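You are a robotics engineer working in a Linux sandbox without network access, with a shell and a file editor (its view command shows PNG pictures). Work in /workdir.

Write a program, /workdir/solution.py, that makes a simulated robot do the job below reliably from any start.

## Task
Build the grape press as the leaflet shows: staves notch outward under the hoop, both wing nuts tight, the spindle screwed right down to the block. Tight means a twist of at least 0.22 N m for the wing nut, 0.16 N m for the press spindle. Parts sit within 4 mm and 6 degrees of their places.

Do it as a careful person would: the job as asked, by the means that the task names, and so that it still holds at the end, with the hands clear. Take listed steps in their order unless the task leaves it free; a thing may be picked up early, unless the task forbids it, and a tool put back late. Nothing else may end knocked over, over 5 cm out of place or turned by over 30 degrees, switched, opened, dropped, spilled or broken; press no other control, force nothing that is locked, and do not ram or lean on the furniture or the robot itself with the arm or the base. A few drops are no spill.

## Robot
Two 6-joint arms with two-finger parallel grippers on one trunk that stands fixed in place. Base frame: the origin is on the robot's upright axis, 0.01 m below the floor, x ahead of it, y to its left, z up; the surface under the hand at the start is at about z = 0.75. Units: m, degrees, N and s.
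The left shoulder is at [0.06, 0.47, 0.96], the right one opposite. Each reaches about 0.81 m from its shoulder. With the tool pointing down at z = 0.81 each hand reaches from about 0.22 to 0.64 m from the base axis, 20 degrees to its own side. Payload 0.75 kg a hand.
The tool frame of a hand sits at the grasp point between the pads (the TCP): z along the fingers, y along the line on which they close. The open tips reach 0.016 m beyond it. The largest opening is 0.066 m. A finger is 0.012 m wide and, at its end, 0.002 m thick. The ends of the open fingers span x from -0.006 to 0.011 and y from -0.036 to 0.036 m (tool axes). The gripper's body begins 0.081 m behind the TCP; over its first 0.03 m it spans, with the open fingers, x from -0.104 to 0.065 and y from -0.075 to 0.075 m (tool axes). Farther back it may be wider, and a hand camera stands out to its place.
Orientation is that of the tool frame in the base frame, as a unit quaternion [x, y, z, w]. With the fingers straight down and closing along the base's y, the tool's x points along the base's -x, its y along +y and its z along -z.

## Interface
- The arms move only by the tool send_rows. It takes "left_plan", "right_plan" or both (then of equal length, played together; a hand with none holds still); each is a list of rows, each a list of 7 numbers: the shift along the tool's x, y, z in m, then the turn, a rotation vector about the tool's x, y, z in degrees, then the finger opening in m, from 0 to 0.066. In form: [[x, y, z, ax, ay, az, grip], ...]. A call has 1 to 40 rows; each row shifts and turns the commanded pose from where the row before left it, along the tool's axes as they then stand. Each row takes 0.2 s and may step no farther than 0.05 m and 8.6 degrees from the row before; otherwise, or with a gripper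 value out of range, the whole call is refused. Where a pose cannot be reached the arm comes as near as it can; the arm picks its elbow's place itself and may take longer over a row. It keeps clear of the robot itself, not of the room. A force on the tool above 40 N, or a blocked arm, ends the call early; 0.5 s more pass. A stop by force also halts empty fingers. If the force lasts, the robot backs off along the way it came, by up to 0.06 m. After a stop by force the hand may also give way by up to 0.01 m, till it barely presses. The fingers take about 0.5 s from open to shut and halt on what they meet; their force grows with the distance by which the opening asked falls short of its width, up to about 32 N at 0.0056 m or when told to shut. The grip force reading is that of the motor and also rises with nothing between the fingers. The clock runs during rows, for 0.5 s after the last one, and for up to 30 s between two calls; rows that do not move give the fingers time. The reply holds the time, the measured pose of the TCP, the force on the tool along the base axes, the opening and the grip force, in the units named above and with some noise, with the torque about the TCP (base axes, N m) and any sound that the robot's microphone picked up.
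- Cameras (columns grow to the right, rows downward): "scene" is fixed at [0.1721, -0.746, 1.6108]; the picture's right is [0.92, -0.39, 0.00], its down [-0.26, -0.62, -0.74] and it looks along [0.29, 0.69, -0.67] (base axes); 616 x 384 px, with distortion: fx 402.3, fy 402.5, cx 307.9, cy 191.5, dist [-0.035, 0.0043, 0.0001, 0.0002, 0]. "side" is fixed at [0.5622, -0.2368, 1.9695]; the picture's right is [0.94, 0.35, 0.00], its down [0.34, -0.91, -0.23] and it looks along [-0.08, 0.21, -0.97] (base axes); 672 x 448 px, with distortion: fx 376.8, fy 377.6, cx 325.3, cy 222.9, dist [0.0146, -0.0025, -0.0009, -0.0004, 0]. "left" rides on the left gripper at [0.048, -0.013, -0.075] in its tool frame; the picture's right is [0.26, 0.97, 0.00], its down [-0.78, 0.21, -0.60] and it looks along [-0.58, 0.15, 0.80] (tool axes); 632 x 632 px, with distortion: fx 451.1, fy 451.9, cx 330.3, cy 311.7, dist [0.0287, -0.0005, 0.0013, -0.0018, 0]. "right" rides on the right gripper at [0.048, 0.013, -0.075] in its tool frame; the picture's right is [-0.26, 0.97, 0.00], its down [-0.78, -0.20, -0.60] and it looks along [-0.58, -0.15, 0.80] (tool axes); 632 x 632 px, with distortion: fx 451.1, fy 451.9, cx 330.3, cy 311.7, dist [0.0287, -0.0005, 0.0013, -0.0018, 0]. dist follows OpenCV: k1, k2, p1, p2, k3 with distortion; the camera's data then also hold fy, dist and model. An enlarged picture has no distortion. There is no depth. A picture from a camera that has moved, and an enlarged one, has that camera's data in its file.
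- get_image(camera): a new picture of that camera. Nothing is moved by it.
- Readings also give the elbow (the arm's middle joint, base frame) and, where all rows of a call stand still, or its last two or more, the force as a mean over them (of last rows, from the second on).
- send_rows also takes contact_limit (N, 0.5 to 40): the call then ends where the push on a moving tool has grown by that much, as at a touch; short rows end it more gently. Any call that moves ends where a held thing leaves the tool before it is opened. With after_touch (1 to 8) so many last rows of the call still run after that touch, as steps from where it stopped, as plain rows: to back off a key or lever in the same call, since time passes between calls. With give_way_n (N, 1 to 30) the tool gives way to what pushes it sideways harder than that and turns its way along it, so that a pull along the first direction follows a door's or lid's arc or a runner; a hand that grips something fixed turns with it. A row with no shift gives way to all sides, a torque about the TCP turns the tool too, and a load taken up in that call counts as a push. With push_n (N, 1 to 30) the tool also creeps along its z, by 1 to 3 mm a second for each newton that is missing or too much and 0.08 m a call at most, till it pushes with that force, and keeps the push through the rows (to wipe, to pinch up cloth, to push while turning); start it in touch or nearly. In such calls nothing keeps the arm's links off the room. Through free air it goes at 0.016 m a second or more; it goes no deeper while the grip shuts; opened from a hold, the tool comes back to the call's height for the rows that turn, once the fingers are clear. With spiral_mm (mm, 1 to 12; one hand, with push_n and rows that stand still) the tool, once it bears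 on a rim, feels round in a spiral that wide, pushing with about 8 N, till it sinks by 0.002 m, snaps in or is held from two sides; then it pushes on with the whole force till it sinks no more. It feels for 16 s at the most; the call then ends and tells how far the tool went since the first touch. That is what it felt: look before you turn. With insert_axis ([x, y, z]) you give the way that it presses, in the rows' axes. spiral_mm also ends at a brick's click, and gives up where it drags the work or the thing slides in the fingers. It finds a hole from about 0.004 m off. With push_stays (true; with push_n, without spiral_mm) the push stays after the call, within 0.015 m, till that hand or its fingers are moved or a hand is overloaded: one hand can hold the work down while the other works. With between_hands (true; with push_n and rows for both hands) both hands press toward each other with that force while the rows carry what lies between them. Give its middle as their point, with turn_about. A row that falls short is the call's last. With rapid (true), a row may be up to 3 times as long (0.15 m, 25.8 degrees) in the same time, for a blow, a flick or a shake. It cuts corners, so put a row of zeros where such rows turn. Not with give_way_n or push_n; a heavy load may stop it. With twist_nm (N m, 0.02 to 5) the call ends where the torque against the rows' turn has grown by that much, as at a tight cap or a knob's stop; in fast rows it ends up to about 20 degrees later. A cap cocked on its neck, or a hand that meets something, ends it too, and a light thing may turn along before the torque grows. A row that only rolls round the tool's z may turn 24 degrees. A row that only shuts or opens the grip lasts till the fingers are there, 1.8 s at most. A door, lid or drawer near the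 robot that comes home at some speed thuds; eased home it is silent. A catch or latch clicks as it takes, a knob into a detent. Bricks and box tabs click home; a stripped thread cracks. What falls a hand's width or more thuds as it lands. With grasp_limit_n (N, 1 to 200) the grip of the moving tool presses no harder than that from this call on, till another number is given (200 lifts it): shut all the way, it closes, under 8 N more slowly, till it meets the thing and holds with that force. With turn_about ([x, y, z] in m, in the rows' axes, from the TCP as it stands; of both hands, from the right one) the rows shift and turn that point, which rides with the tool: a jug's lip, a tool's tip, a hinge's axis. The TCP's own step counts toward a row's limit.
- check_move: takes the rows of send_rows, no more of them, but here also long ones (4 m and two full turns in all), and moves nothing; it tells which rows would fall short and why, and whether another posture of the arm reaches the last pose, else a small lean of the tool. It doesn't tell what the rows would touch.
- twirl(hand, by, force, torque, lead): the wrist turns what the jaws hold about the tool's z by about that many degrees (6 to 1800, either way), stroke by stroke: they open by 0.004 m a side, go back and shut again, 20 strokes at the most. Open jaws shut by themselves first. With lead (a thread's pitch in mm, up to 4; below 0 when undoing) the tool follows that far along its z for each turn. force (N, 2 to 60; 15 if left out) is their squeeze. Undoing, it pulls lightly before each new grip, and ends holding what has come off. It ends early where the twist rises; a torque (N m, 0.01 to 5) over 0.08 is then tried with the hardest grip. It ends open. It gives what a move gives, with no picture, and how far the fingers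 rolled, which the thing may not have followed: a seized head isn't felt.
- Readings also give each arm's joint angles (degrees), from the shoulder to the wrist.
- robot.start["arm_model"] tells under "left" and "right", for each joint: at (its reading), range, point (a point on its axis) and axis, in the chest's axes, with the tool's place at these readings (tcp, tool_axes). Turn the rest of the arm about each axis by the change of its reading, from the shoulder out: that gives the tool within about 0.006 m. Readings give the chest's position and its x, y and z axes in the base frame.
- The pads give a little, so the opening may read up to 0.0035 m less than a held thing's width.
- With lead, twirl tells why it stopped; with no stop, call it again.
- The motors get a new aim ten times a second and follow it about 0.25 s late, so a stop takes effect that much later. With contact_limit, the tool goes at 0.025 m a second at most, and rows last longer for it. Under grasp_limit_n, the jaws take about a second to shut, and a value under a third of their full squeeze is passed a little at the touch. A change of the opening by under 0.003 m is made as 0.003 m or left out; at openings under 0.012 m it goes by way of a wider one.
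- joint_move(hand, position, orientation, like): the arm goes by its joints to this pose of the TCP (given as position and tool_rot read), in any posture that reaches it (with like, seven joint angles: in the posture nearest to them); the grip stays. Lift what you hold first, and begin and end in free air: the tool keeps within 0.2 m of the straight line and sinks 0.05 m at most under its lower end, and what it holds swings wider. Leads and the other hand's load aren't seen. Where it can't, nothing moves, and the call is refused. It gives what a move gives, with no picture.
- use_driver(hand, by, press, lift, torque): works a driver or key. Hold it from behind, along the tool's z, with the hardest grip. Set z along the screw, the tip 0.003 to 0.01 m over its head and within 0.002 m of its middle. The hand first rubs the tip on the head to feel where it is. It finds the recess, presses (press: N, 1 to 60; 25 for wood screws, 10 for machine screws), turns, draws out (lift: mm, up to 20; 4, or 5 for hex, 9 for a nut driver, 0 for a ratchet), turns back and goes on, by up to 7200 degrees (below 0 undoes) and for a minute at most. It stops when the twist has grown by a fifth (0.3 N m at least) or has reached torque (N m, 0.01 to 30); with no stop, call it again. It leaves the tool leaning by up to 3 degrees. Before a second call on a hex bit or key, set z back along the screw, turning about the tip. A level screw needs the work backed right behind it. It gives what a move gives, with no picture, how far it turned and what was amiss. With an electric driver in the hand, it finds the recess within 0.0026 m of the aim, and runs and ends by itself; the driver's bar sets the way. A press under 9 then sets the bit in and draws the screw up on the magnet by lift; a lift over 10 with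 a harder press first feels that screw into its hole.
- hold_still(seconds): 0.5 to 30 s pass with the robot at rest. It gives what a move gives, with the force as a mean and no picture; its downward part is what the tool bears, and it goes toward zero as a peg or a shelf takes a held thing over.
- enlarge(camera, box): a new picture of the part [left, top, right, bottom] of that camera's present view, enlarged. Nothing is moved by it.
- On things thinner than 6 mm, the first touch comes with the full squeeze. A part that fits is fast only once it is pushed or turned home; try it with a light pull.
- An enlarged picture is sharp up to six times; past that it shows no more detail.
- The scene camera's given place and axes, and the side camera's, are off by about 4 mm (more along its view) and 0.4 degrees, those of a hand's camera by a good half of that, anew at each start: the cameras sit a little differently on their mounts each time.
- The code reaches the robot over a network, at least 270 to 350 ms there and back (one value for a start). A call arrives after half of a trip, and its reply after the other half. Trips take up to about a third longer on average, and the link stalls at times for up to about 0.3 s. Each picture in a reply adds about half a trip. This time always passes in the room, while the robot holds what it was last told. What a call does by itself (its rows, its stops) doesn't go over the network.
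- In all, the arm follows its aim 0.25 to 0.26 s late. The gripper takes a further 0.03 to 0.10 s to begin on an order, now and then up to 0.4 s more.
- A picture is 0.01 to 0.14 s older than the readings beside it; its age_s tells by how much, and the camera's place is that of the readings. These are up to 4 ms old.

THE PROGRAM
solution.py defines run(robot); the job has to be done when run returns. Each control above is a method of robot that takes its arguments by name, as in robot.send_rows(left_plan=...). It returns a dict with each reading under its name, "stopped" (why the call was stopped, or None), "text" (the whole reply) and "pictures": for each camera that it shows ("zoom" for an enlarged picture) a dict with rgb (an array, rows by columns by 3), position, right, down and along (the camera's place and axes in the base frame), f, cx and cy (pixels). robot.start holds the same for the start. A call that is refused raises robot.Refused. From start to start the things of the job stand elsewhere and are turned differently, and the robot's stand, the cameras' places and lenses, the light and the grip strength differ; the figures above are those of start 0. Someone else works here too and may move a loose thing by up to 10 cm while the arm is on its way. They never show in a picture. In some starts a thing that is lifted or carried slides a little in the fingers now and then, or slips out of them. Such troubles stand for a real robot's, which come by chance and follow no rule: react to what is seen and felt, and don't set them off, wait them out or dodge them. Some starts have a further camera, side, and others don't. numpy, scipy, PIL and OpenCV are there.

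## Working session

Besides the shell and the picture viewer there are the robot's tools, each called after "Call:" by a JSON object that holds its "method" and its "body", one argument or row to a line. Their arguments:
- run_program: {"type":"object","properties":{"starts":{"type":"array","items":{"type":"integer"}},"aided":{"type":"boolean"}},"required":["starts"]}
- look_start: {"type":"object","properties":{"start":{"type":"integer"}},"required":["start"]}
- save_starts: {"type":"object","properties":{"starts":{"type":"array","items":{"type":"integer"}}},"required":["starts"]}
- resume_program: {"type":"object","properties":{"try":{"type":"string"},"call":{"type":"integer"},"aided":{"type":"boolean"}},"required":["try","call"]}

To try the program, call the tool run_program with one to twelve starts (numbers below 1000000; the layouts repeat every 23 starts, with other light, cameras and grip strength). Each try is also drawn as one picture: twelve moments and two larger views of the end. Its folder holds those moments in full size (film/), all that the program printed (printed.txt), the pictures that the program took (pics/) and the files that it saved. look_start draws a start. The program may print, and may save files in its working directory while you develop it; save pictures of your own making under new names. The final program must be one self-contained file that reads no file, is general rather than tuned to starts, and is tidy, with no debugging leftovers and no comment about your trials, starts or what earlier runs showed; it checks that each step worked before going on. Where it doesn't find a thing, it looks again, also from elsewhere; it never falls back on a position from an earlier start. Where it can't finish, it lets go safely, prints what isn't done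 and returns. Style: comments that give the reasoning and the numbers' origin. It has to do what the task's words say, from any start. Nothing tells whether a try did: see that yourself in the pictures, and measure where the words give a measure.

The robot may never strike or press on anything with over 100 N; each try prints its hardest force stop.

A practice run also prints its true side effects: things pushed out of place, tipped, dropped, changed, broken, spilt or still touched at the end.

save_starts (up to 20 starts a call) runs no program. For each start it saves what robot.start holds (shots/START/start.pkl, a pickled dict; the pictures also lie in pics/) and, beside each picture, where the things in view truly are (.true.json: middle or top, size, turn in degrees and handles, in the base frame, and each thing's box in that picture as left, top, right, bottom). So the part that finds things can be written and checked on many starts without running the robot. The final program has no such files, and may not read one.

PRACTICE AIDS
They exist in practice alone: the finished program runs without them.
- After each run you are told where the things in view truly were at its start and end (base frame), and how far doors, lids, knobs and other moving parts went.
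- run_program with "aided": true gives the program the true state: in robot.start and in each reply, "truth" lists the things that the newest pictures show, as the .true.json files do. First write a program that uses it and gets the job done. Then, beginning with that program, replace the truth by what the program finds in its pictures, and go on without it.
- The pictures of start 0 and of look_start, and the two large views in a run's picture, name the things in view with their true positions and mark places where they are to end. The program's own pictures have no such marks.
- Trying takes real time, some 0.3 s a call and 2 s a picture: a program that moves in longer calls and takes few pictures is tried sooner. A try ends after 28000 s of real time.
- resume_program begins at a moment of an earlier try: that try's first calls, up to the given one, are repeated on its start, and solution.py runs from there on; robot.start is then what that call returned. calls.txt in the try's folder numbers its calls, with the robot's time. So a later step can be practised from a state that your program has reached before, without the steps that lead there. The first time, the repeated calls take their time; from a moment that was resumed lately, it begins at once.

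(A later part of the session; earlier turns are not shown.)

```bash
cd /workdir; cat src/p5_find.py
```

```text
# ---------------------------------------------------------------------------------------------
# Finding the press, calibrating the arms on it, and finding the parts
# ---------------------------------------------------------------------------------------------

SEEN, FAINT, PLAIN = 0.33, 0.42, 0.58  # supports: of a thing where it is expected, and of one found anew
# Pictures of these places, with y counted from the press, cover what the arms can reach of the table.
PATCHES = [(x, side * y, 0) for side in (-1, 1) for x, y in ((300, 160), (500, 210), (700, 210),
                                                             (700, 450), (500, 450), (300, 450))]


def level(pose, height):
    return shift([*place_of(pose)[:2], height]) @ yaw(heading(pose[:3, 0]))


class Lookout:
    """Builds the scene from pictures and keeps it up to date."""

    def __init__(self, robot):
        self.robot = robot
        self.arms = [Arm(robot, name) for name in ('left', 'right')]
        self.fixed = [name for name in ('side', 'scene') if name in robot.start['pictures']]
        self.fixes = {name: np.eye(4) for name in self.fixed}  # from a fixed camera's given pose to its true one
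        self.scene = None

    def go(self, arm, tool, opening=None):
        """Take an arm to a tool pose, with the other one out of the way."""
        self.park(*(other for other in self.arms if other is not arm))
        self.drive(arm, tool, opening)

    def drive(self, arm, tool, opening=None):
        for _ in range(4):  # near a straight elbow, the joints' friction alone can stop a call
            if arm.travel(self.scene.route(arm, tool), opening):
                return
        raise Trouble(f'the {arm.name} arm keeps being stopped ({arm.stopped})')

    def park(self, *arms):
        for arm in arms:
            if abs(arm.joints - PARKED).max() > 8:
                self.drive(arm, arm.frames(PARKED)[5])
                arm.jump(PARKED)

    def fixed_view(self, camera, picture):
        view = View(picture)
        view.pose = self.fixes[camera] @ view.pose
        view.blockers += self.arms[0].bodies() + self.arms[1].bodies()
        return view

    def picture(self, camera):
        return self.fixed_view(camera, self.robot.get_image(camera=camera)['pictures'][camera])

    def enlarged(self, cameras, points, width):
        """Fixed cameras' pictures of patches so wide round those of some points that they have in view."""
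        views = []
        for camera, point in itertools.product(cameras, points):
            whole = self.fixed_view(camera, self.robot.start['pictures'][camera])
            centre = whole.project(point)
            if (abs(centre - whole.size / 2) < whole.size / 2).all():
                share = np.clip(width * whole.f / norm(point - place_of(whole.pose)) / whole.size.min(), 1 / 6, 1)
                half = share * whole.size / 2
                centre = np.clip(centre, half, whole.size - half)
                reply = self.robot.enlarge(camera=camera, box=np.int32(np.r_[centre - half, centre + half]).tolist())
                views.append(self.fixed_view(camera, reply['pictures']['zoom']))
        return views

    def find_base(self):
        """Find the press base with the fixed cameras. Failing that, a hand's camera tells them where to look."""
        for arm in self.arms:
            arm.travel(sweep([arm.joints, PARKED], arm))
            arm.jump(PARKED)
        # It stands before the robot, on a table at about 0.75 m, spout towards it.
        guesses = shift([(540, y, 745) for y in (0, -200, 200, -400, 400)])
        self.scene = Scene(self.arms, Thing(BASE, guesses[0]))
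        hand_views = (self.survey([point], 0, ()) for point in place_of(guesses))
        for views in itertools.chain([list(map(self.picture, self.fixed))], hand_views):
            pose, _ = likeliest(views, BASE, guesses, [200, 110, 0, 0, 0, 25], [200, 200, 8, 1, 1, 25], tries=6)
            self.park(*self.arms)
            pose, fit = likeliest(self.enlarged(self.fixed, [apply(pose, 80 * Z)], 420), BASE, [level(pose, 745)],
                                  [60, 60, 0, 0, 0, 8], [60, 60, 8, 0.2, 0.2, 8], tries=6)
            if fit.support > FAINT:
                break
        else:
            raise Trouble('not found: press base')
        self.scene = Scene(self.arms, Thing(BASE, level(pose, np.clip(pose[2, 3], 720, 770))))
        self.middle = self.scene.base.pose @ shift(80 * Z)
        for camera in self.fixed:
            fit = locate(self.enlarged([camera], [place_of(self.middle)], 330), [self.scene.base.body], self.middle,
                         [20, 20, 0, 0, 0, 3], [15, 15, 15, 0.6, 0.6, 2])
            self.fixes[camera] = inv(fit.move)

    def calibrate(self, arm):
        """Look at the press base from postures as unlike each other as can be had high above the table."""
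        base = self.scene.base
        point = apply(base.pose, TRAY_TOP * Z)
        nearest = max(270, norm(point - arm.shoulder) - 480)
        away, way, tilt, roll = (a.ravel() for a in np.meshgrid(
            nearest + np.array([0, 80, 160]), heading(point - arm.shoulder) + np.arange(-50, 51, 25),
            [15, 25, 40, 55], [0, -70, 70, 150]))
        tools = gazing(arm, point, away, way, tilt)
        sight = point - place_of(tools @ arm.mount)
        tools = turn(sight * (roll / away)[:, None], point) @ tools
        joints = arm.solve(tools)
        dots = apply(inv(base.pose) @ tools, arm.hand(WIDE_OPEN))
        # 50 mm over the studs and short of the leaflet: the uncalibrated hand may be 25 mm off.
        joints = joints[(strain(joints) < 1) & (dots[..., 2].min(1) > STUD_TOP + 50) & (dots[..., 0].max(1) < 90)]
        chosen = [joints[abs(joints[:, [3, 5]]).sum(1).argmin()]]
        while len(chosen) < 9:
            unlike = norm((joints[:, None] - chosen) * [3, 2, 1.5, 1, 1.5, 0.6], axis=2).min(1)
            chosen.append(joints[unlike.argmax()])
        views = []
        while chosen:
            joints = chosen.pop(abs(np.array(chosen) - arm.joints).max(1).argmin())
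            self.go(arm, arm.frames(joints)[5], WIDE_OPEN if len(chosen) % 2 else 50)
            views.append(arm.look())
            span = np.array([0, 0, 25, 10, 10, 9]) * (1 if len(arm.sightings) < 4 else 0.4)
            fit = locate(views[-1:], [base.body], views[-1].pose, span, [30, 30, 30, 9, 9, 9], tries=5)
            fit = refine(views[-1:], [base.body], self.middle, [50] * 6, move=fit.move, reaches=(2,))
            if fit.support > 0.45:
                arm.sight(views[-1], fit, self.middle)
                arm.calibrate()
        if len(arm.sightings) < 5 or np.median(arm.calibrate()) > 4:
            raise Trouble(f'the {arm.name} arm could not be calibrated on the press base')
        return views

    def overlook(self, arm, point, aside):
        """A hand's picture of the table round a point, from above all that stands on it and so far to the left."""
        way = heading(point - arm.shoulder)
        away, ways, tilt = (a.ravel() for a in np.meshgrid(
            [400, 460, 520, 600], way + np.arange(-160, 161, 20), np.arange(-50, 51, 5)))
        tools = gazing(arm, point, away, ways, tilt)
        joints, wanted = arm.solve(tools), point + apply(yaw(way), [-200, aside, 400])
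        cost = strain(joints) + (norm(place_of(tools @ arm.mount) - wanted, axis=1) / 80) ** 2
        cost += abs(joints - arm.joints).max(1) / 60
        low = apply(tools, arm.hand(WIDE_OPEN))[..., 2].min(1) < self.scene.table + LEAFLET_HIGH + AMPLE
        self.go(arm, tools[np.where(low, np.inf, cost).argmin()], WIDE_OPEN)
        return arm.look()

    def survey(self, points, aside, cameras):
        """Pictures of points on the table from fixed cameras and from the nearer hand."""
        self.park(*self.arms)
        return self.enlarged(cameras, points, 380) + [
            self.overlook(self.arms[int(point[1] < 0)], point, aside * (-1) ** k) for k, point in enumerate(points)]

    def set_true(self, views):
        """Correct the poses of cameras on the things that are known already."""
        for view in views:
            fit = refine([view], self.scene.bodies(), self.middle, [2, 2, 2, 0.3, 0.3, 0.3], reaches=(6, 4, 3))
            if fit.support > FAINT and fit.count > 60:
                view.pose = inv(fit.move) @ view.pose

    def find_leaflet(self, views):
        base = self.scene.base
        guesses = base.pose @ shift([(x, y, 0) for x in (150, 230) for y in range(-160, 161, 80)])  # behind the press
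        pose, fit = likeliest(views, LEAFLET, guesses, [40, 40, 0, 0, 0, 10], [50, 50, 1, 0.1, 0.1, 10], [base.body], 2)
        if fit.support > SEEN:
            self.scene.things.append(Thing(LEAFLET, pose))

    def find(self, kind, rests, views, centres, needed, loose=1):
        """Add the missing things of a kind to the scene, as far as the views give them the support needed."""
        scene, bare = self.scene, (centres[:, None] + apply(yaw(np.arange(0, 360, 20)), 50 * X)).reshape(-1, 3)
        while missing := scene.missing(kind):
            # The rack stays in, since staves are seen against it.
            known = [thing.body for thing in scene.things if (kind, thing.kind) != (STAVE, RACK)]
            for view in views:
                view.prepare(known, kind.tint, bare)
            seen = [recognise(clearest(views, kind, pose, scene.bodies()), kind, pose, 7, scene.bodies(), loose)
                    for pose in itertools.islice(hunches(views, kind, rests, centres), 10 + 2 * missing)]
            for pose, fit in sorted(seen, key=lambda pair: -pair[1].support):
                # Only the best of a round may be faint: the rest is clearer once that is accounted for.
                clear = fit.count > 60 and fit.support > (needed if scene.missing(kind) == missing else PLAIN)
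                gaps = room(apply(pose, np.vstack([kind.dots, kind.mesh.middle]))[:, None], scene.things).min(0)
                if scene.missing(kind) and clear and gaps.min() > -5 and gaps[-1] > 2:
                    scene.things.append(Thing(kind, pose))
            if scene.missing(kind) == missing:
                break

    def vanished(self, views, *left_out):
        """The loose things that the views should show, but don't."""
        for thing in self.scene.others(*left_out):
            if thing.kind.pinches and thing.seat is None:
                fits = [refine([view], [thing.body], shift(thing.middle), [3, 3, 2, 1, 1, 3], self.scene.bodies(thing))
                        for view in clearest(views, thing.kind, thing.pose, self.scene.bodies(thing))]
                supports = [fit.support for fit in fits if fit.count > 40]
                if supports and max(supports) < 0.27:
                    yield thing

    def search(self, views, centres, fallen):
        """Search squares of the table for all that the scene lacks; True once nothing is missing.

        fallen: things may also lie on their sides, lean on another or lie on the rack or the press's board.
        """
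        scene = self.scene
        for thing in list(self.vanished(views)):
            scene.things.remove(thing)
        if scene.missing(LEAFLET):
            self.find_leaflet(views)
        for needed in (PLAIN, FAINT):
            self.set_true(views)
            for kind in STOCK:
                self.find(kind, kind.rests[:1 if kind is STAVE and not fallen else None], views, centres, needed)
        for kind in STOCK if fallen else ():
            self.find(kind, [above(rest, height) for rest in kind.rests for height in (4, 16, 28)],
                      views, centres, FAINT, 20)
        return not any(scene.missing(kind) for kind in (LEAFLET, *STOCK))

    def take_stock(self, fallen=False):
        """Search the whole table, from other sides each time, till everything is found."""
        scene, views = self.scene, []
        origin = np.array([0, scene.base.pose[1, 3], scene.table])
        squares = origin + [(x, y, 0) for x in range(260, 830, SQUARE) for y in range(-585, 600, SQUARE)]
        for aside in (80, -160, 240):
            views += self.survey(origin + PATCHES, aside, () if views else self.fixed)
            if self.search(views, squares, fallen):
                return
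            fallen = True
        raise Trouble('not found: ' + ', '.join(kind.name for kind in (LEAFLET, *STOCK) if scene.missing(kind)))

    def find_askew(self, kind, poses, views):
        """Look for a thing at the press that stands as in one of the poses, or jammed askew there."""
        scene, spin = self.scene, kind.period / 2 if kind in (NUT, SPINDLE) else 8
        for span in [3, 3, 3, 2, 2, spin], [14, 14, 12, 18, 18, spin]:
            found = [(locate(clearest(views, kind, pose, scene.bodies()), [(kind.mesh, pose)],
                             shift(apply(pose, kind.mesh.middle)), span, span, scene.bodies(), tries=12), pose)
                     for pose in poses]
            fit, pose = max(found, key=lambda pair: merit(pair[0]))
            thing = Thing(kind, fit.move @ pose)
            twin = any(other.kind is kind and norm(other.middle - thing.middle) < 10 for other in scene.things)
            if fit.support > FAINT and fit.count > 60 and not twin:
                scene.things.append(thing)
                return True
        return False

    def find_again(self, thing, seats):
        """Find a lost thing: in the seat it was lost at, round about, or anywhere on the table."""
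        scene = self.scene
        scene.things.remove(thing)
        near, at_press = np.r_[thing.middle[:2], scene.table], scene.at_press(thing)
        views = self.survey(near + 100 * at_press * Z + np.outer([-40, 0, 40], X), 160, self.fixed)
        if at_press:
            self.set_true(views)
            nearest = sorted(seats, key=lambda seat: norm(place_of(seat) - place_of(thing.pose)))[:1]
            if self.find_askew(thing.kind, nearest + [thing.pose], views):
                return
        if not self.search(views, near + [(x, y, 0) for x in (-SQUARE, 0, SQUARE) for y in (-SQUARE, 0, SQUARE)], True):
            self.take_stock(fallen=True)
```

```bash
cd /workdir; cat src/p6_job.py src/p7_screw.py
```

```text
# ---------------------------------------------------------------------------------------------
# Taking and placing
# ---------------------------------------------------------------------------------------------

def misfit(kind, pose, seat):
    """How far a pose is from a seat: sideways, upward, in lean and in turn."""
    off = inv(seat) @ pose
    return np.array([norm((place_of(pose) - place_of(seat))[:2]), pose[2, 3] - seat[2, 3], lean(off),
                     abs(wrap(heading(off[:3, 0]), kind.period)) if kind.period else 0])


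class Handler(Lookout):
    """Takes parts and puts them down."""

    def close_views(self, arm, thing):
        """The hand's picture and, for a thing at the press, the fixed cameras', all set true on the press base."""
        views, base = [arm.look()], self.scene.base
        if self.scene.at_press(thing):
            views += self.enlarged(self.fixed, [thing.middle], 2.4 * thing.kind.mesh.radius + 40)
            for view in views:
                fit = refine([view], [base.body], self.middle, [1, 1, 1, 0.2, 0.2, 0.2],
                             self.scene.bodies(base, thing) + [thing.body])
                if fit.support > 0.45 and fit.count > 60:
                    if view is views[0]:
                        arm.sight(view, fit, self.middle)
                        arm.calibrate()
                    view.pose = inv(fit.move) @ view.pose
        return views

    def inspect(self, arm, thing, near):
        """Look at a thing from close by and correct its pose; also see that its neighbours are still there."""
        for tool in itertools.islice(self.scene.viewpoints(arm, thing.body, near), 0, 12, 6):
            self.go(arm, tool, WIDE_OPEN)
            views = [arm.look()]
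            pose, fit = recognise(views, thing.kind, thing.pose, 12, self.scene.bodies(thing), thing.loose)
            if fit.support > FAINT and fit.count > 25:
                thing.pose = pose
                for other in self.vanished(views + self.enlarged(self.fixed, [thing.middle], 380), thing):
                    raise Lost(other)
                return
        raise Lost(thing)

    def check_place(self, views, thing, span, loose):
        """Correct the pose of a thing that is at most a few mm off."""
        fit = locate(views, [thing.body], shift(thing.middle), [span, span, 0, 0, 0, span],
                     [span / 2, span / 2, 0.7 * loose, 0.3 * loose, 0.3 * loose, span / 2], self.scene.bodies(thing))
        if fit.support < SEEN or fit.count < 25:
            raise Lost(thing)
        thing.pose = fit.move @ thing.pose

    def check_hold(self, arm):
        """See how a thing sits in the fingers now."""
        thing = arm.held
        thing.pose = arm.tool @ arm.in_hand
        views, others = self.close_views(arm, thing), self.scene.bodies()
        # It can slide between the pads and swing about the closing line; the rest is nearly fixed.
        frame, freedom = arm.tool @ shift(TIP), np.array([1, 0.4, 1, 0.7, 2, 0.7])
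        fit = locate(views, [thing.body], frame, np.zeros(6), freedom, others)
        for span in [8, 0, 8, 4, 20, 4], [15, 0, 15, 12, 50, 8]:
            wide = locate(views, [thing.body], frame, span, 5 * freedom, others)
            fit = wide if wide.support > fit.support + 0.08 else fit
            if fit.support > FAINT:
                break
        thing.pose = fit.move @ thing.pose
        arm.in_hand = inv(arm.tool) @ thing.pose

    def take(self, thing, carry):
        """Pinch a thing and lift it a little."""
        arm, swivel = carry.arm, inv(thing.pose) @ carry.start
        grasp = swivel @ carry.grasp
        self.go(arm, above(thing.pose @ grasp, 32), straddle(thing, carry))
        for height, span in (27, 6), (0, 3):
            arm.settle(above(thing.pose @ grasp, height), within=(2, 3, 2))
            self.check_place([arm.look()], thing, span, thing.loose)
        arm.settle(thing.pose @ grasp, within=(1, 1, 1.5))
        arm.grip(0)
        arm.held, arm.in_hand = thing, inv(arm.tool) @ thing.pose @ swivel
        if slide := self.scene.way_in(arm):
            arm.travel(slide)
        arm.travel(way_up(arm, arm.tool, place_of(arm.in_hand))[1:4])
        self.check_hold(arm)

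    def bring(self, arm, pose, within):
        """Bring the held thing to a pose; gives how far off it stays."""
        arm.settle(pose @ inv(arm.in_hand), place_of(arm.in_hand), within)
        return norm(place_of(arm.tool @ arm.in_hand) - place_of(pose))

    def lower(self, arm, pose, beyond):
        """Take the held thing down to a pose and let the shoulder sink on by so much; gives how far it went on.

        Were the other joints to go on too, they would shove a thing that is held up sideways.
        """
        path = arm.line(arm.tool, pose @ inv(arm.in_hand), 1.5)
        sink = np.degrees(beyond / norm((place_of(pose) - arm.shoulder)[:2]))
        arm.follow(np.concatenate([path, path[-1] + np.outer([0.5, 1], [0, sink, 0, 0, 0, 0])]))
        return pose[2, 3] - (arm.tool @ arm.in_hand)[2, 3]

    def put(self, arm, seat, depth):
        """Lower the held thing into a seat whose last so many mm are a close fit. False if it won't go in.

        The arm lands within about 1 mm of its aim, which is more than some seats leave, so the thing
        pecks lightly at places round the aim till it sinks in.
        """
        thing = arm.held
        heights = np.arange(depth + 14, depth + 110, 8)
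        gaps = room(apply(shift(np.outer(heights, Z)) @ seat, thing.kind.dots), self.scene.others()).min(0)
        clear = heights[(gaps > 9).argmax()]  # from there down it may pass close by other things
        self.go(arm, above(seat, clear + 10) @ inv(arm.in_hand))
        self.bring(arm, above(seat, clear), (2, 3, 2))
        self.check_hold(arm)
        if clear > heights[0]:
            self.bring(arm, above(seat, clear - 3), (1.5, 3, 1.5))
            self.bring(arm, above(seat, heights[0] + 2), (2, 3, 2))
            self.check_hold(arm)
        self.bring(arm, above(seat, heights[0]), (1.2, 2, 1.5))
        for attempt in range(14):
            aim = shift(apply(yaw(137.5 * attempt), 0.5 * np.sqrt(max(attempt - 2, 0)) * X)) @ seat
            if self.bring(arm, above(aim, depth + 2), (0.6, 1.2, 0.8)) > 6 and attempt > 1:
                break  # something is in the way
            if not depth or self.lower(arm, above(aim, depth - 1), 6) > 2.5:
                for beyond in (5, 14, 25):  # what rubs gets a firmer push, of up to 8 N
                    if self.lower(arm, seat, beyond) > -1.8:
                        break
                self.check_hold(arm)
                if (misfit(thing.kind, thing.pose, seat) < [3, 2.5, 5, 5]).all():
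                    return True
            self.bring(arm, above(seat, depth + 5), (2, 3, 2))
            self.check_hold(arm)
        return False

    def release(self, arm, thing, most=STRADDLE):
        """Take the push off, open by as much as the neighbours allow, and rise."""
        arm.held = None
        arm.follow([arm.joints])
        openings = np.minimum(arm.gap + 1.5 + np.arange(LET_GO, most + 1, 2), WIDE_OPEN)  # the pads give by 1.5 mm
        hands = np.array([apply(arm.tool, arm.hand(opening)) for opening in openings])
        gaps = room(hands, self.scene.others(thing)).min(0)
        arm.grip(openings[np.cumprod(gaps > min(gaps[0], 7) - 0.5).sum() - 1])
        arm.travel(way_up(arm, arm.tool)[1:4])

    def set_down(self, arm, spot):
        """Leave the held thing on the table."""
        thing = arm.held
        if not self.put(arm, spot, 0):
            self.lower(arm, spot, 5)
        self.release(arm, thing)
        thing.pose = shift((place_of(thing.pose) - place_of(spot)) * [1, 1, 0]) @ spot

    def put_aside(self, thing):
        """Take a thing, held or not, to the handiest free spot."""
        carry = self.scene.plan(thing, self.scene.spots(thing))
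        if not carry:
            raise Trouble(f'no hand can carry the {thing.kind.name} from where it is')
        if not carry.arm.held:
            self.inspect(carry.arm, thing, carry.arm.solve(carry.start @ carry.grasp))
            self.take(thing, carry)
        self.set_down(carry.arm, carry.target)

    def make_way(self, thing):
        """No hand can get at a thing: move its nearest neighbour off."""
        apart = {other: norm(other.middle - thing.middle) - other.kind.mesh.radius
                 for other in self.scene.others(thing) if other.kind.pinches and other.seat is None}
        if min(apart.values(), default=np.inf) > 90:
            raise Trouble(f'no hand can bring the {thing.kind.name} to its place')
        self.put_aside(min(apart, key=apart.get))

    def next_carry(self, things, goals, goal_costs):
        """Of some things the one that is cheapest to bring to a goal, and its next carry if there is any."""
        chosen, best, limit = things[0], None, np.inf
        for regrasps, thing in itertools.product(range(3), things):
            if regrasps * REGRASP_COST < limit and (carry := self.scene.plan(thing, goals, goal_costs, limit, regrasps)):
                chosen, best, limit = thing, carry, carry.cost
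        return chosen, best

    def fetch(self, kind, goals, goal_costs):
        """Get a loose thing of a kind into a hand, held so that it can go to one of the goals. Gives that carry."""
        for _ in range(7):
            things = self.scene.unseated(kind)
            things = list(filter(self.scene.at_press, things)) or things  # one that sits badly is in the others' way
            thing, carry = self.next_carry(things, goals, goal_costs)
            if carry:
                self.inspect(carry.arm, thing, carry.arm.solve(carry.start @ carry.grasp))
                _, carry = self.next_carry([thing], goals, goal_costs)
            if not carry:
                self.make_way(thing)
                continue
            self.take(thing, carry)
            _, carry = self.next_carry([thing], goals, goal_costs)
            if not carry:
                self.put_aside(thing)
            elif carry.final:
                return carry
            else:
                self.set_down(carry.arm, carry.target)
        raise Trouble(f'no grasp brings the {kind.name} to its place')

    def leave(self, arm):
        """Let go of a thing in its seat, and see how it sits then."""
        thing = arm.held
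        self.release(arm, thing)
        pose, fit = recognise(self.close_views(arm, thing), thing.kind, thing.pose, 4, self.scene.bodies(thing), 5)
        if fit.support < SEEN:
            raise Lost(thing)
        thing.pose = pose


# ---------------------------------------------------------------------------------------------
# Turning threads
# ---------------------------------------------------------------------------------------------

# pitch: mm a turn. end: the height at which it gets tight. opening: lets the fingers pass round it.
# holds, the firmest first: (heading of the closing line on the thing, how far off that may be,
# height on its axis, how far the fingertips go past that point).
Thread = namedtuple('Thread', 'pitch end opening holds')
THREADS = {NUT: Thread(1.5, COLLAR_TOP + BEAM_THICK, 58, [(78, 34, 10, 3), (0, 15, 17, 8)]),
           SPINDLE: Thread(2, TRAY_TOP + PLATE_THICK + BLOCK_HIGH, WIDE_OPEN, [(0, 90, 78, 6)])}
WAYS, TILTS = np.meshgrid(np.arange(0, -360, -5), np.arange(-70, 71, 5))
# The tool as for aimed(), with its fingertips by bite past a height on the thread's axis.
Stance = namedtuple('Stance', 'way tilt height bite')


def stance_tools(thing, stances):
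    way, tilt, height, bite = np.moveaxis(np.array(stances, float), -1, 0)
    return aimed(place_of(thing.pose) + np.multiply.outer(height, Z), way, tilt) @ shift(np.multiply.outer(bite, Z))


def evenly(path, step):
    """The postures of a fine path between which no joint goes much farther than step."""
    gone = np.r_[0, np.cumsum(abs(np.diff(path, axis=0)).max(1))]
    return path[np.searchsorted(gone, np.linspace(0, gone[-1], int(gone[-1] / step) + 2)[1:] - 1e-9)]


class Turner(Handler):
    """Screws wing nuts and the spindle down."""

    def swings(self, arm, thing, tools, bearable=3):
        """For tools that stand 5 degrees apart along their rows, how far the hand can swing on from each."""
        joints = arm.solve(tools)
        free = (strain(joints) < bearable) & (arm.burden(joints, 0) < STALL - 0.8)
        if free.any():
            hand = arm.hand(THREADS[thing.kind].opening)
            free[free] = room(apply(tools[free], hand), self.scene.others(thing), slack_of(hand)).min(0) > 1
        return 5 * np.cumprod([np.roll(free, -k, -1) for k in range(37)], 0)[1:].sum(0)

    def best_stroke(self, thing, arm_now, stance_now, firm):
        """The arm, the stance to start from and the angle of the longest stroke on a thing as it stands."""
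        best, holds = (0, None, None, 0), THREADS[thing.kind].holds
        for arm, hold in itertools.product(self.arms, holds):
            line, leeway, height, bite = hold
            stances = np.stack(np.broadcast_arrays(WAYS, TILTS, height, bite), -1)
            angles = self.swings(arm, thing, stance_tools(thing, stances))
            askew = wrap(WAYS + 90 - heading(thing.pose[:3, 0]) - line, 180)
            worth = 100 + angles - 8 * abs(askew) / leeway - abs(TILTS - 30) / 10
            if firm and hold is holds[0]:  # a finger meets a wing 23 degrees past the middle of the hold
                worth += 200 * (angles > askew + 45)
            worth *= (angles > 0) * (abs(askew) <= leeway) * (1 if arm is arm_now else 0.8)
            if stance_now:
                worth *= np.where(abs(TILTS - stance_now.tilt) < 20, 1, 0.9)
            k = np.unravel_index(worth.argmax(), worth.shape)
            if worth[k] > best[0]:
                best = worth[k], arm, Stance(*stances[k]), angles[k]
        if not best[0]:
            raise Trouble(f'no hand can swing round the {thing.kind.name}')
        return best[1:]

    def check_thread(self, arm, thing):
        """See how high a thing is on its thread and how it is turned; gives by how much it lags what was thought."""
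        for look in lambda: [arm.look()], lambda: self.close_views(arm, thing):
            fit = locate(look(), [thing.body], thing.pose, [0, 0, 3, 0, 0, thing.kind.period / 2],
                         [0.4, 0.4, 2, 0.2, 0.2, 90], self.scene.bodies(thing))
            if fit.support > SEEN:
                thing.pose = level(fit.move @ thing.pose, (fit.move @ thing.pose)[2, 3])
                return wrap(heading(fit.move[:3, 0]) - 15, thing.kind.period) + 15
        raise Lost(thing)

    def swing(self, arm, thing, angle, piece=180, press=0):
        """Turn what the hand holds clockwise and down along its thread, piece by piece.

        Ends early, with True, once the fingers are prised 3 mm apart.
        """
        angles, start, least = np.arange(angle + 1.0), arm.tool, arm.gap
        moves = shift(np.outer(-angles / 360 * THREADS[thing.kind].pitch, Z)) @ yaw(-angles, place_of(thing.pose))
        path = arm.solve(moves @ start)
        for first in range(0, angle, piece):
            if not arm.follow(evenly(path[first:first + piece + 1], 5), press=press) or abs(arm.gap - least) > 3:
                break
            least = min(least, arm.gap)
        gone = -heading((arm.tool @ inv(start))[:3, 0])
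        thing.pose = moves[abs(wrap(angles - gone)).argmin()] @ thing.pose
        return arm.gap > least + 3

    def take_stance(self, thing, arm, stance, old):
        """Bring the open fingers round a thing for a stroke, by swinging back from an old stance if that can be done."""
        opening, path = THREADS[thing.kind].opening, None
        if old and abs(old.tilt - stance.tilt) < 20:
            now = old._replace(way=stance.way - 120 + wrap(heading(arm.tool[:3, 1]) - 90 - stance.way + 120))
            path = arm.solve(stance_tools(thing, np.linspace(now, stance, 90)))
        if path is None or not in_reach(path, 6).all():
            self.go(arm, above(stance_tools(thing, stance), 25), opening)
        else:
            arm.travel(evenly(path, 7), opening)
        arm.settle(stance_tools(thing, stance), within=(2, 2, 3))

    def screw_down(self, thing):
        """Turn a thing down its thread till it is tight. The torque reading is too rough to tell, but the grip does.

        A wing prises fingers that squeeze with 23 N or more apart by 0.3 mm a degree, which takes 0.4 N m.
        Where there is no wing, the fingers slip round at about 0.3 N m. Both are more than the task asks.
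        """
        thread, arm, stance, slips = THREADS[thing.kind], None, None, 0
        for _ in range(120):
            old_arm, old = arm, stance
            arm, stance, angle = self.best_stroke(thing, arm, stance, slips > 0)
            self.take_stance(thing, arm, stance, old if arm is old_arm else None)
            lag = self.check_thread(arm, thing)
            left = thing.pose[2, 3] - self.scene.table - thread.end
            if left < 1.5 and lag > 18:
                slips += 1
            elif thing.kind is SPINDLE:
                slips = 0
            if slips == (4 if thing.kind is NUT else 2):
                break
            if thing.kind is NUT and abs(lag) > 10:  # the wings stand otherwise than the stance was chosen for
                continue
            arm.settle(stance_tools(thing, stance), within=(2, 2, 3))
            arm.grip(0)
            if thing.kind is NUT and left < 2 and arm.gap < 35:
                if self.swing(arm, thing, angle, piece=8):
                    break
            else:  # short strokes keep slipping fingers on the thing; a light push helps the thread to catch
                short = slips or (thing.kind is SPINDLE and left < 0)
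                self.swing(arm, thing, min(angle, 30) if short else angle, press=2 * (left > 9.5))
            arm.grip(thread.opening)
        else:
            raise Trouble(f'the {thing.kind.name} does not get tight')
        self.release(arm, thing, WIDE_OPEN)
        self.check_thread(arm, thing)
        if thing.pose[2, 3] - self.scene.table > thread.end + 2:
            raise Trouble(f'the {thing.kind.name} sticks before it is down')

    def start_nut(self, arm, seat):
        """Set the held nut on its stud and give it a first stroke. False if it won't catch."""
        nut, mouth = arm.held, above(seat, NUT_LEAD_IN)
        self.go(arm, above(mouth, 22) @ inv(arm.in_hand))
        for _ in range(4):
            self.bring(arm, above(mouth, 8), (2, 3, 2))
            self.check_hold(arm)
            self.bring(arm, above(mouth, 2), (0.6, 1.2, 1))
            self.lower(arm, above(mouth, -1), 4)
            arm.follow([arm.joints], press=2)
            nut.pose = level(mouth, (arm.tool @ arm.in_hand)[2, 3])
            self.swing(arm, nut, self.swings(arm, nut, yaw(WAYS[0], place_of(mouth)) @ arm.tool, 6)[0], press=2)
            self.check_hold(arm)
            if (misfit(NUT, nut.pose, seat)[:3] < [2, 1.3, 5]).all():
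                return True
            self.go(arm, above(mouth, 12) @ inv(arm.in_hand))
        return False
```

```bash
cd /workdir; cat src/p8_run.py; cat /tmp/r0 /tmp/r1; ps aux | grep replay | head; cat dev/replay.py
```

```text
# ---------------------------------------------------------------------------------------------
# The job
# ---------------------------------------------------------------------------------------------

def sits(thing, seat):
    """The task allows 4 mm and 6 degrees. The staves leave the plate less; threads may be part way down."""
    aside, up, leaning, turned = misfit(thing.kind, thing.pose, seat)
    return (aside < (1.7 if thing.kind is PLATE else 3.3) and -(16 if thing.kind in THREADS else 3.3) < up < 3.3
            and max(leaning, turned) < 5.2)


class Builder(Turner):
    """Goes through the leaflet's steps."""

    def install(self, kind, seats, depth, seat_costs=0):
        """Get a thing of a kind into one of the seats, which are so deep, whatever gets moved or slips."""
        for _ in range(12):
            try:
                for thing, seat in itertools.product(self.scene.unseated(kind), seats):
                    if sits(thing, seat):
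                        if kind in THREADS:
                            thing.pose = level(seat, thing.pose[2, 3])
                            self.screw_down(thing)
                        thing.seat = seat
                        return
                carry = self.fetch(kind, seats, seat_costs)
                arm = carry.arm
                thing = arm.held
                if not (self.start_nut(arm, carry.target) if kind is NUT else self.put(arm, carry.target, depth)):
                    self.put_aside(thing)
                elif kind in THREADS:  # it is looked at before each stroke
                    self.release(arm, thing)
                else:
                    self.leave(arm)
            except Lost as lost:
                self.find_again(lost.thing, seats if lost.thing.kind is kind else [])
        raise Trouble(f'the {kind.name} does not go into its place')

    def upright(self, place, step):
        """Upright poses at a place in the press, so many degrees apart."""
        return self.scene.base.pose @ shift(place) @ yaw(np.arange(0, 360, step))

    def over(self, kind, height):
        """The place in the press at some height over the middle of the part of a kind, as that really sits."""
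        pose = next(thing.pose for thing in self.scene.things if thing.kind is kind)
        return [*place_of(inv(self.scene.base.pose) @ pose)[:2], height]

    def look_around(self):
        self.find_base()
        for arm in self.arms:
            self.calibrate(arm)
        self.take_stock()

    def lay_plate(self):
        self.install(PLATE, self.upright(TRAY_TOP * Z, 15), 0)

    def stand_staves(self):
        pockets = self.upright(POCKET_FLOOR * Z, 45) @ shift(STAVE_RADIUS * X)
        rest = self.scene.pocket_costs(pockets)
        while True:
            seats = [thing.seat for thing in self.scene.things if thing.kind is STAVE and thing.seat is not None]
            filled = sum(1 << k for k, pocket in enumerate(pockets) if any(np.allclose(pocket, seat) for seat in seats))
            if filled == 255:
                return
            costs = np.array([np.inf if filled >> k & 1 else rest[filled | 1 << k] for k in range(8)])
            self.install(STAVE, pockets, TRAY_TOP - POCKET_FLOOR, costs - costs.min())

    def slip_on_hoop(self):
        self.install(HOOP, self.upright((POCKET_FLOOR + STAVE_STEP) * Z, 180), STAVE_HIGH - STAVE_STEP)

    def stand_block(self):
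        # Its hollow foot goes over the plate's peg.
        self.install(BLOCK, self.upright(self.over(PLATE, TRAY_TOP + PLATE_THICK), 15), PLATE_HIGH - PLATE_THICK)

    def lay_beam(self):
        self.install(BEAM, self.upright(COLLAR_TOP * Z, 180), STUD_TOP - COLLAR_TOP)

    def screw_on_nuts(self):
        for side in (-1, 1):
            self.install(NUT, self.upright([0, side * POST_Y, STUD_TOP - NUT_LEAD_IN], 10), NUT_LEAD_IN)

    def screw_in_spindle(self):
        start = self.over(BEAM, COLLAR_TOP + BOSS_TOP - SPINDLE_LEAD_IN)
        self.install(SPINDLE, self.upright(start, 10), SPINDLE_LEAD_IN)

    def clear_hands(self):
        for arm in self.arms:
            if arm.held:
                self.put_aside(arm.held)
            self.park(arm)


def run(robot):
    builder = Builder(robot)
    steps = [('finding the parts', builder.look_around), ('the plate', builder.lay_plate),
             ('the staves', builder.stand_staves), ('the hoop', builder.slip_on_hoop),
             ('the block', builder.stand_block), ('the beam', builder.lay_beam),
             ('the wing nuts', builder.screw_on_nuts), ('the spindle', builder.screw_in_spindle)]
    for number, (_, step) in enumerate(steps):
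        try:
            step()
        except (Trouble, robot.Refused) as trouble:
            print(f'Stopped: {trouble}. Not done: {", ".join(name for name, _ in steps[number:])}.')
            break
    else:
        print('The press is built.')
    try:
        builder.clear_hands()
    except (Trouble, robot.Refused) as trouble:
        print(f'The hands are not clear: {trouble}.')
agent    12578  0.0  0.1   5260  4240 ?        S    06:31   0:00 /bin/bash dev/py replay.py 038_start34
agent    12586  0.0  0.1   5260  4132 ?        S    06:31   0:00 /bin/bash dev/py replay.py 038_start38
agent    12730  0.0  0.0   4320  2672 ?        S    06:32   0:00 grep replay
"replay.py RUN : run that folder's program on its recorded replies and dump the vision events"
import sys,pickle,os,copy,types
import numpy as np,cv2
from off import load
run=sys.argv[1];src=open(f'/workdir/runs/{run}/solution.py').read().split('# ---- development layer')[0]
m=types.ModuleType('old');sys.modules['old']=m;exec(src,m.__dict__)
L,P=load(run);P={p['call']:p for p in P};EV=[];S={'n':0,'truth':L[0][2]['truth']}
class R:
    class Refused(Exception): pass
    start=dict(L[0][2],pictures=pickle.load(open(f'/workdir/runs/{run}/first.pkl','rb')))
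    def __getattr__(s,name):
        def f(**k):
            S['n']+=1;n,kw,q,i=L[S['n']];assert n==name,(S['n'],n,name);q=dict(q)
            if q.get('truth'): S['truth']=q['truth']
            q['pictures']={c:{**p,'rgb':cv2.imread(p['file'])[...,::-1].copy()} for c,p in q['pictures'].items()};return q
        return f
vi=m.View.__init__
def init(s,p): vi(s,p);s.meta={k:v for k,v in p.items() if k not in('rgb','state')}
m.View.__init__=init
def pack(v): return dict(meta=v.meta,pose=v.pose.copy(),free=cv2.imencode('.png',v.free)[1])
def wrap(fn):
    f=getattr(m,fn)
    def g(views,*a,**k):
        fr=sys._getframe(1);tag=fr.f_code.co_name;r=f(views,*a,**k)
        if tag in('check_hold','check_place','inspect','leave','check_thread') and not(EV and EV[-1]['call']==S['n'] and EV[-1]['tag']==tag):
            th=fr.f_locals['thing'];job=fr.f_locals['self'];arm=job.arms[int(views[0].meta['cam']=='right')]
            EV.append(dict(run=run,call=S['n'],tag=tag,kind=th.kind.name,pose=th.pose.copy(),views=[pack(v) for v in views],arm=arm.name,tool=arm.tool,truth=S['truth'],
                arms=[dict(joints=x.joints,faults=x.faults,gap=x.gap,mount=x.mount) for x in job.arms],things=[(t.kind.name,t.pose.copy(),t.seat) for t in job.scene.things if t is not th]))
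        return r
    setattr(m,fn,g)
wrap('locate');wrap('recognise')
try: m.run(R())
except (AssertionError,IndexError) as e: print('diverged',e)
print(run,S['n'],len(L),len(EV));pickle.dump(EV,open(f'/workdir/runs/{run}/events.pkl','wb'))
```

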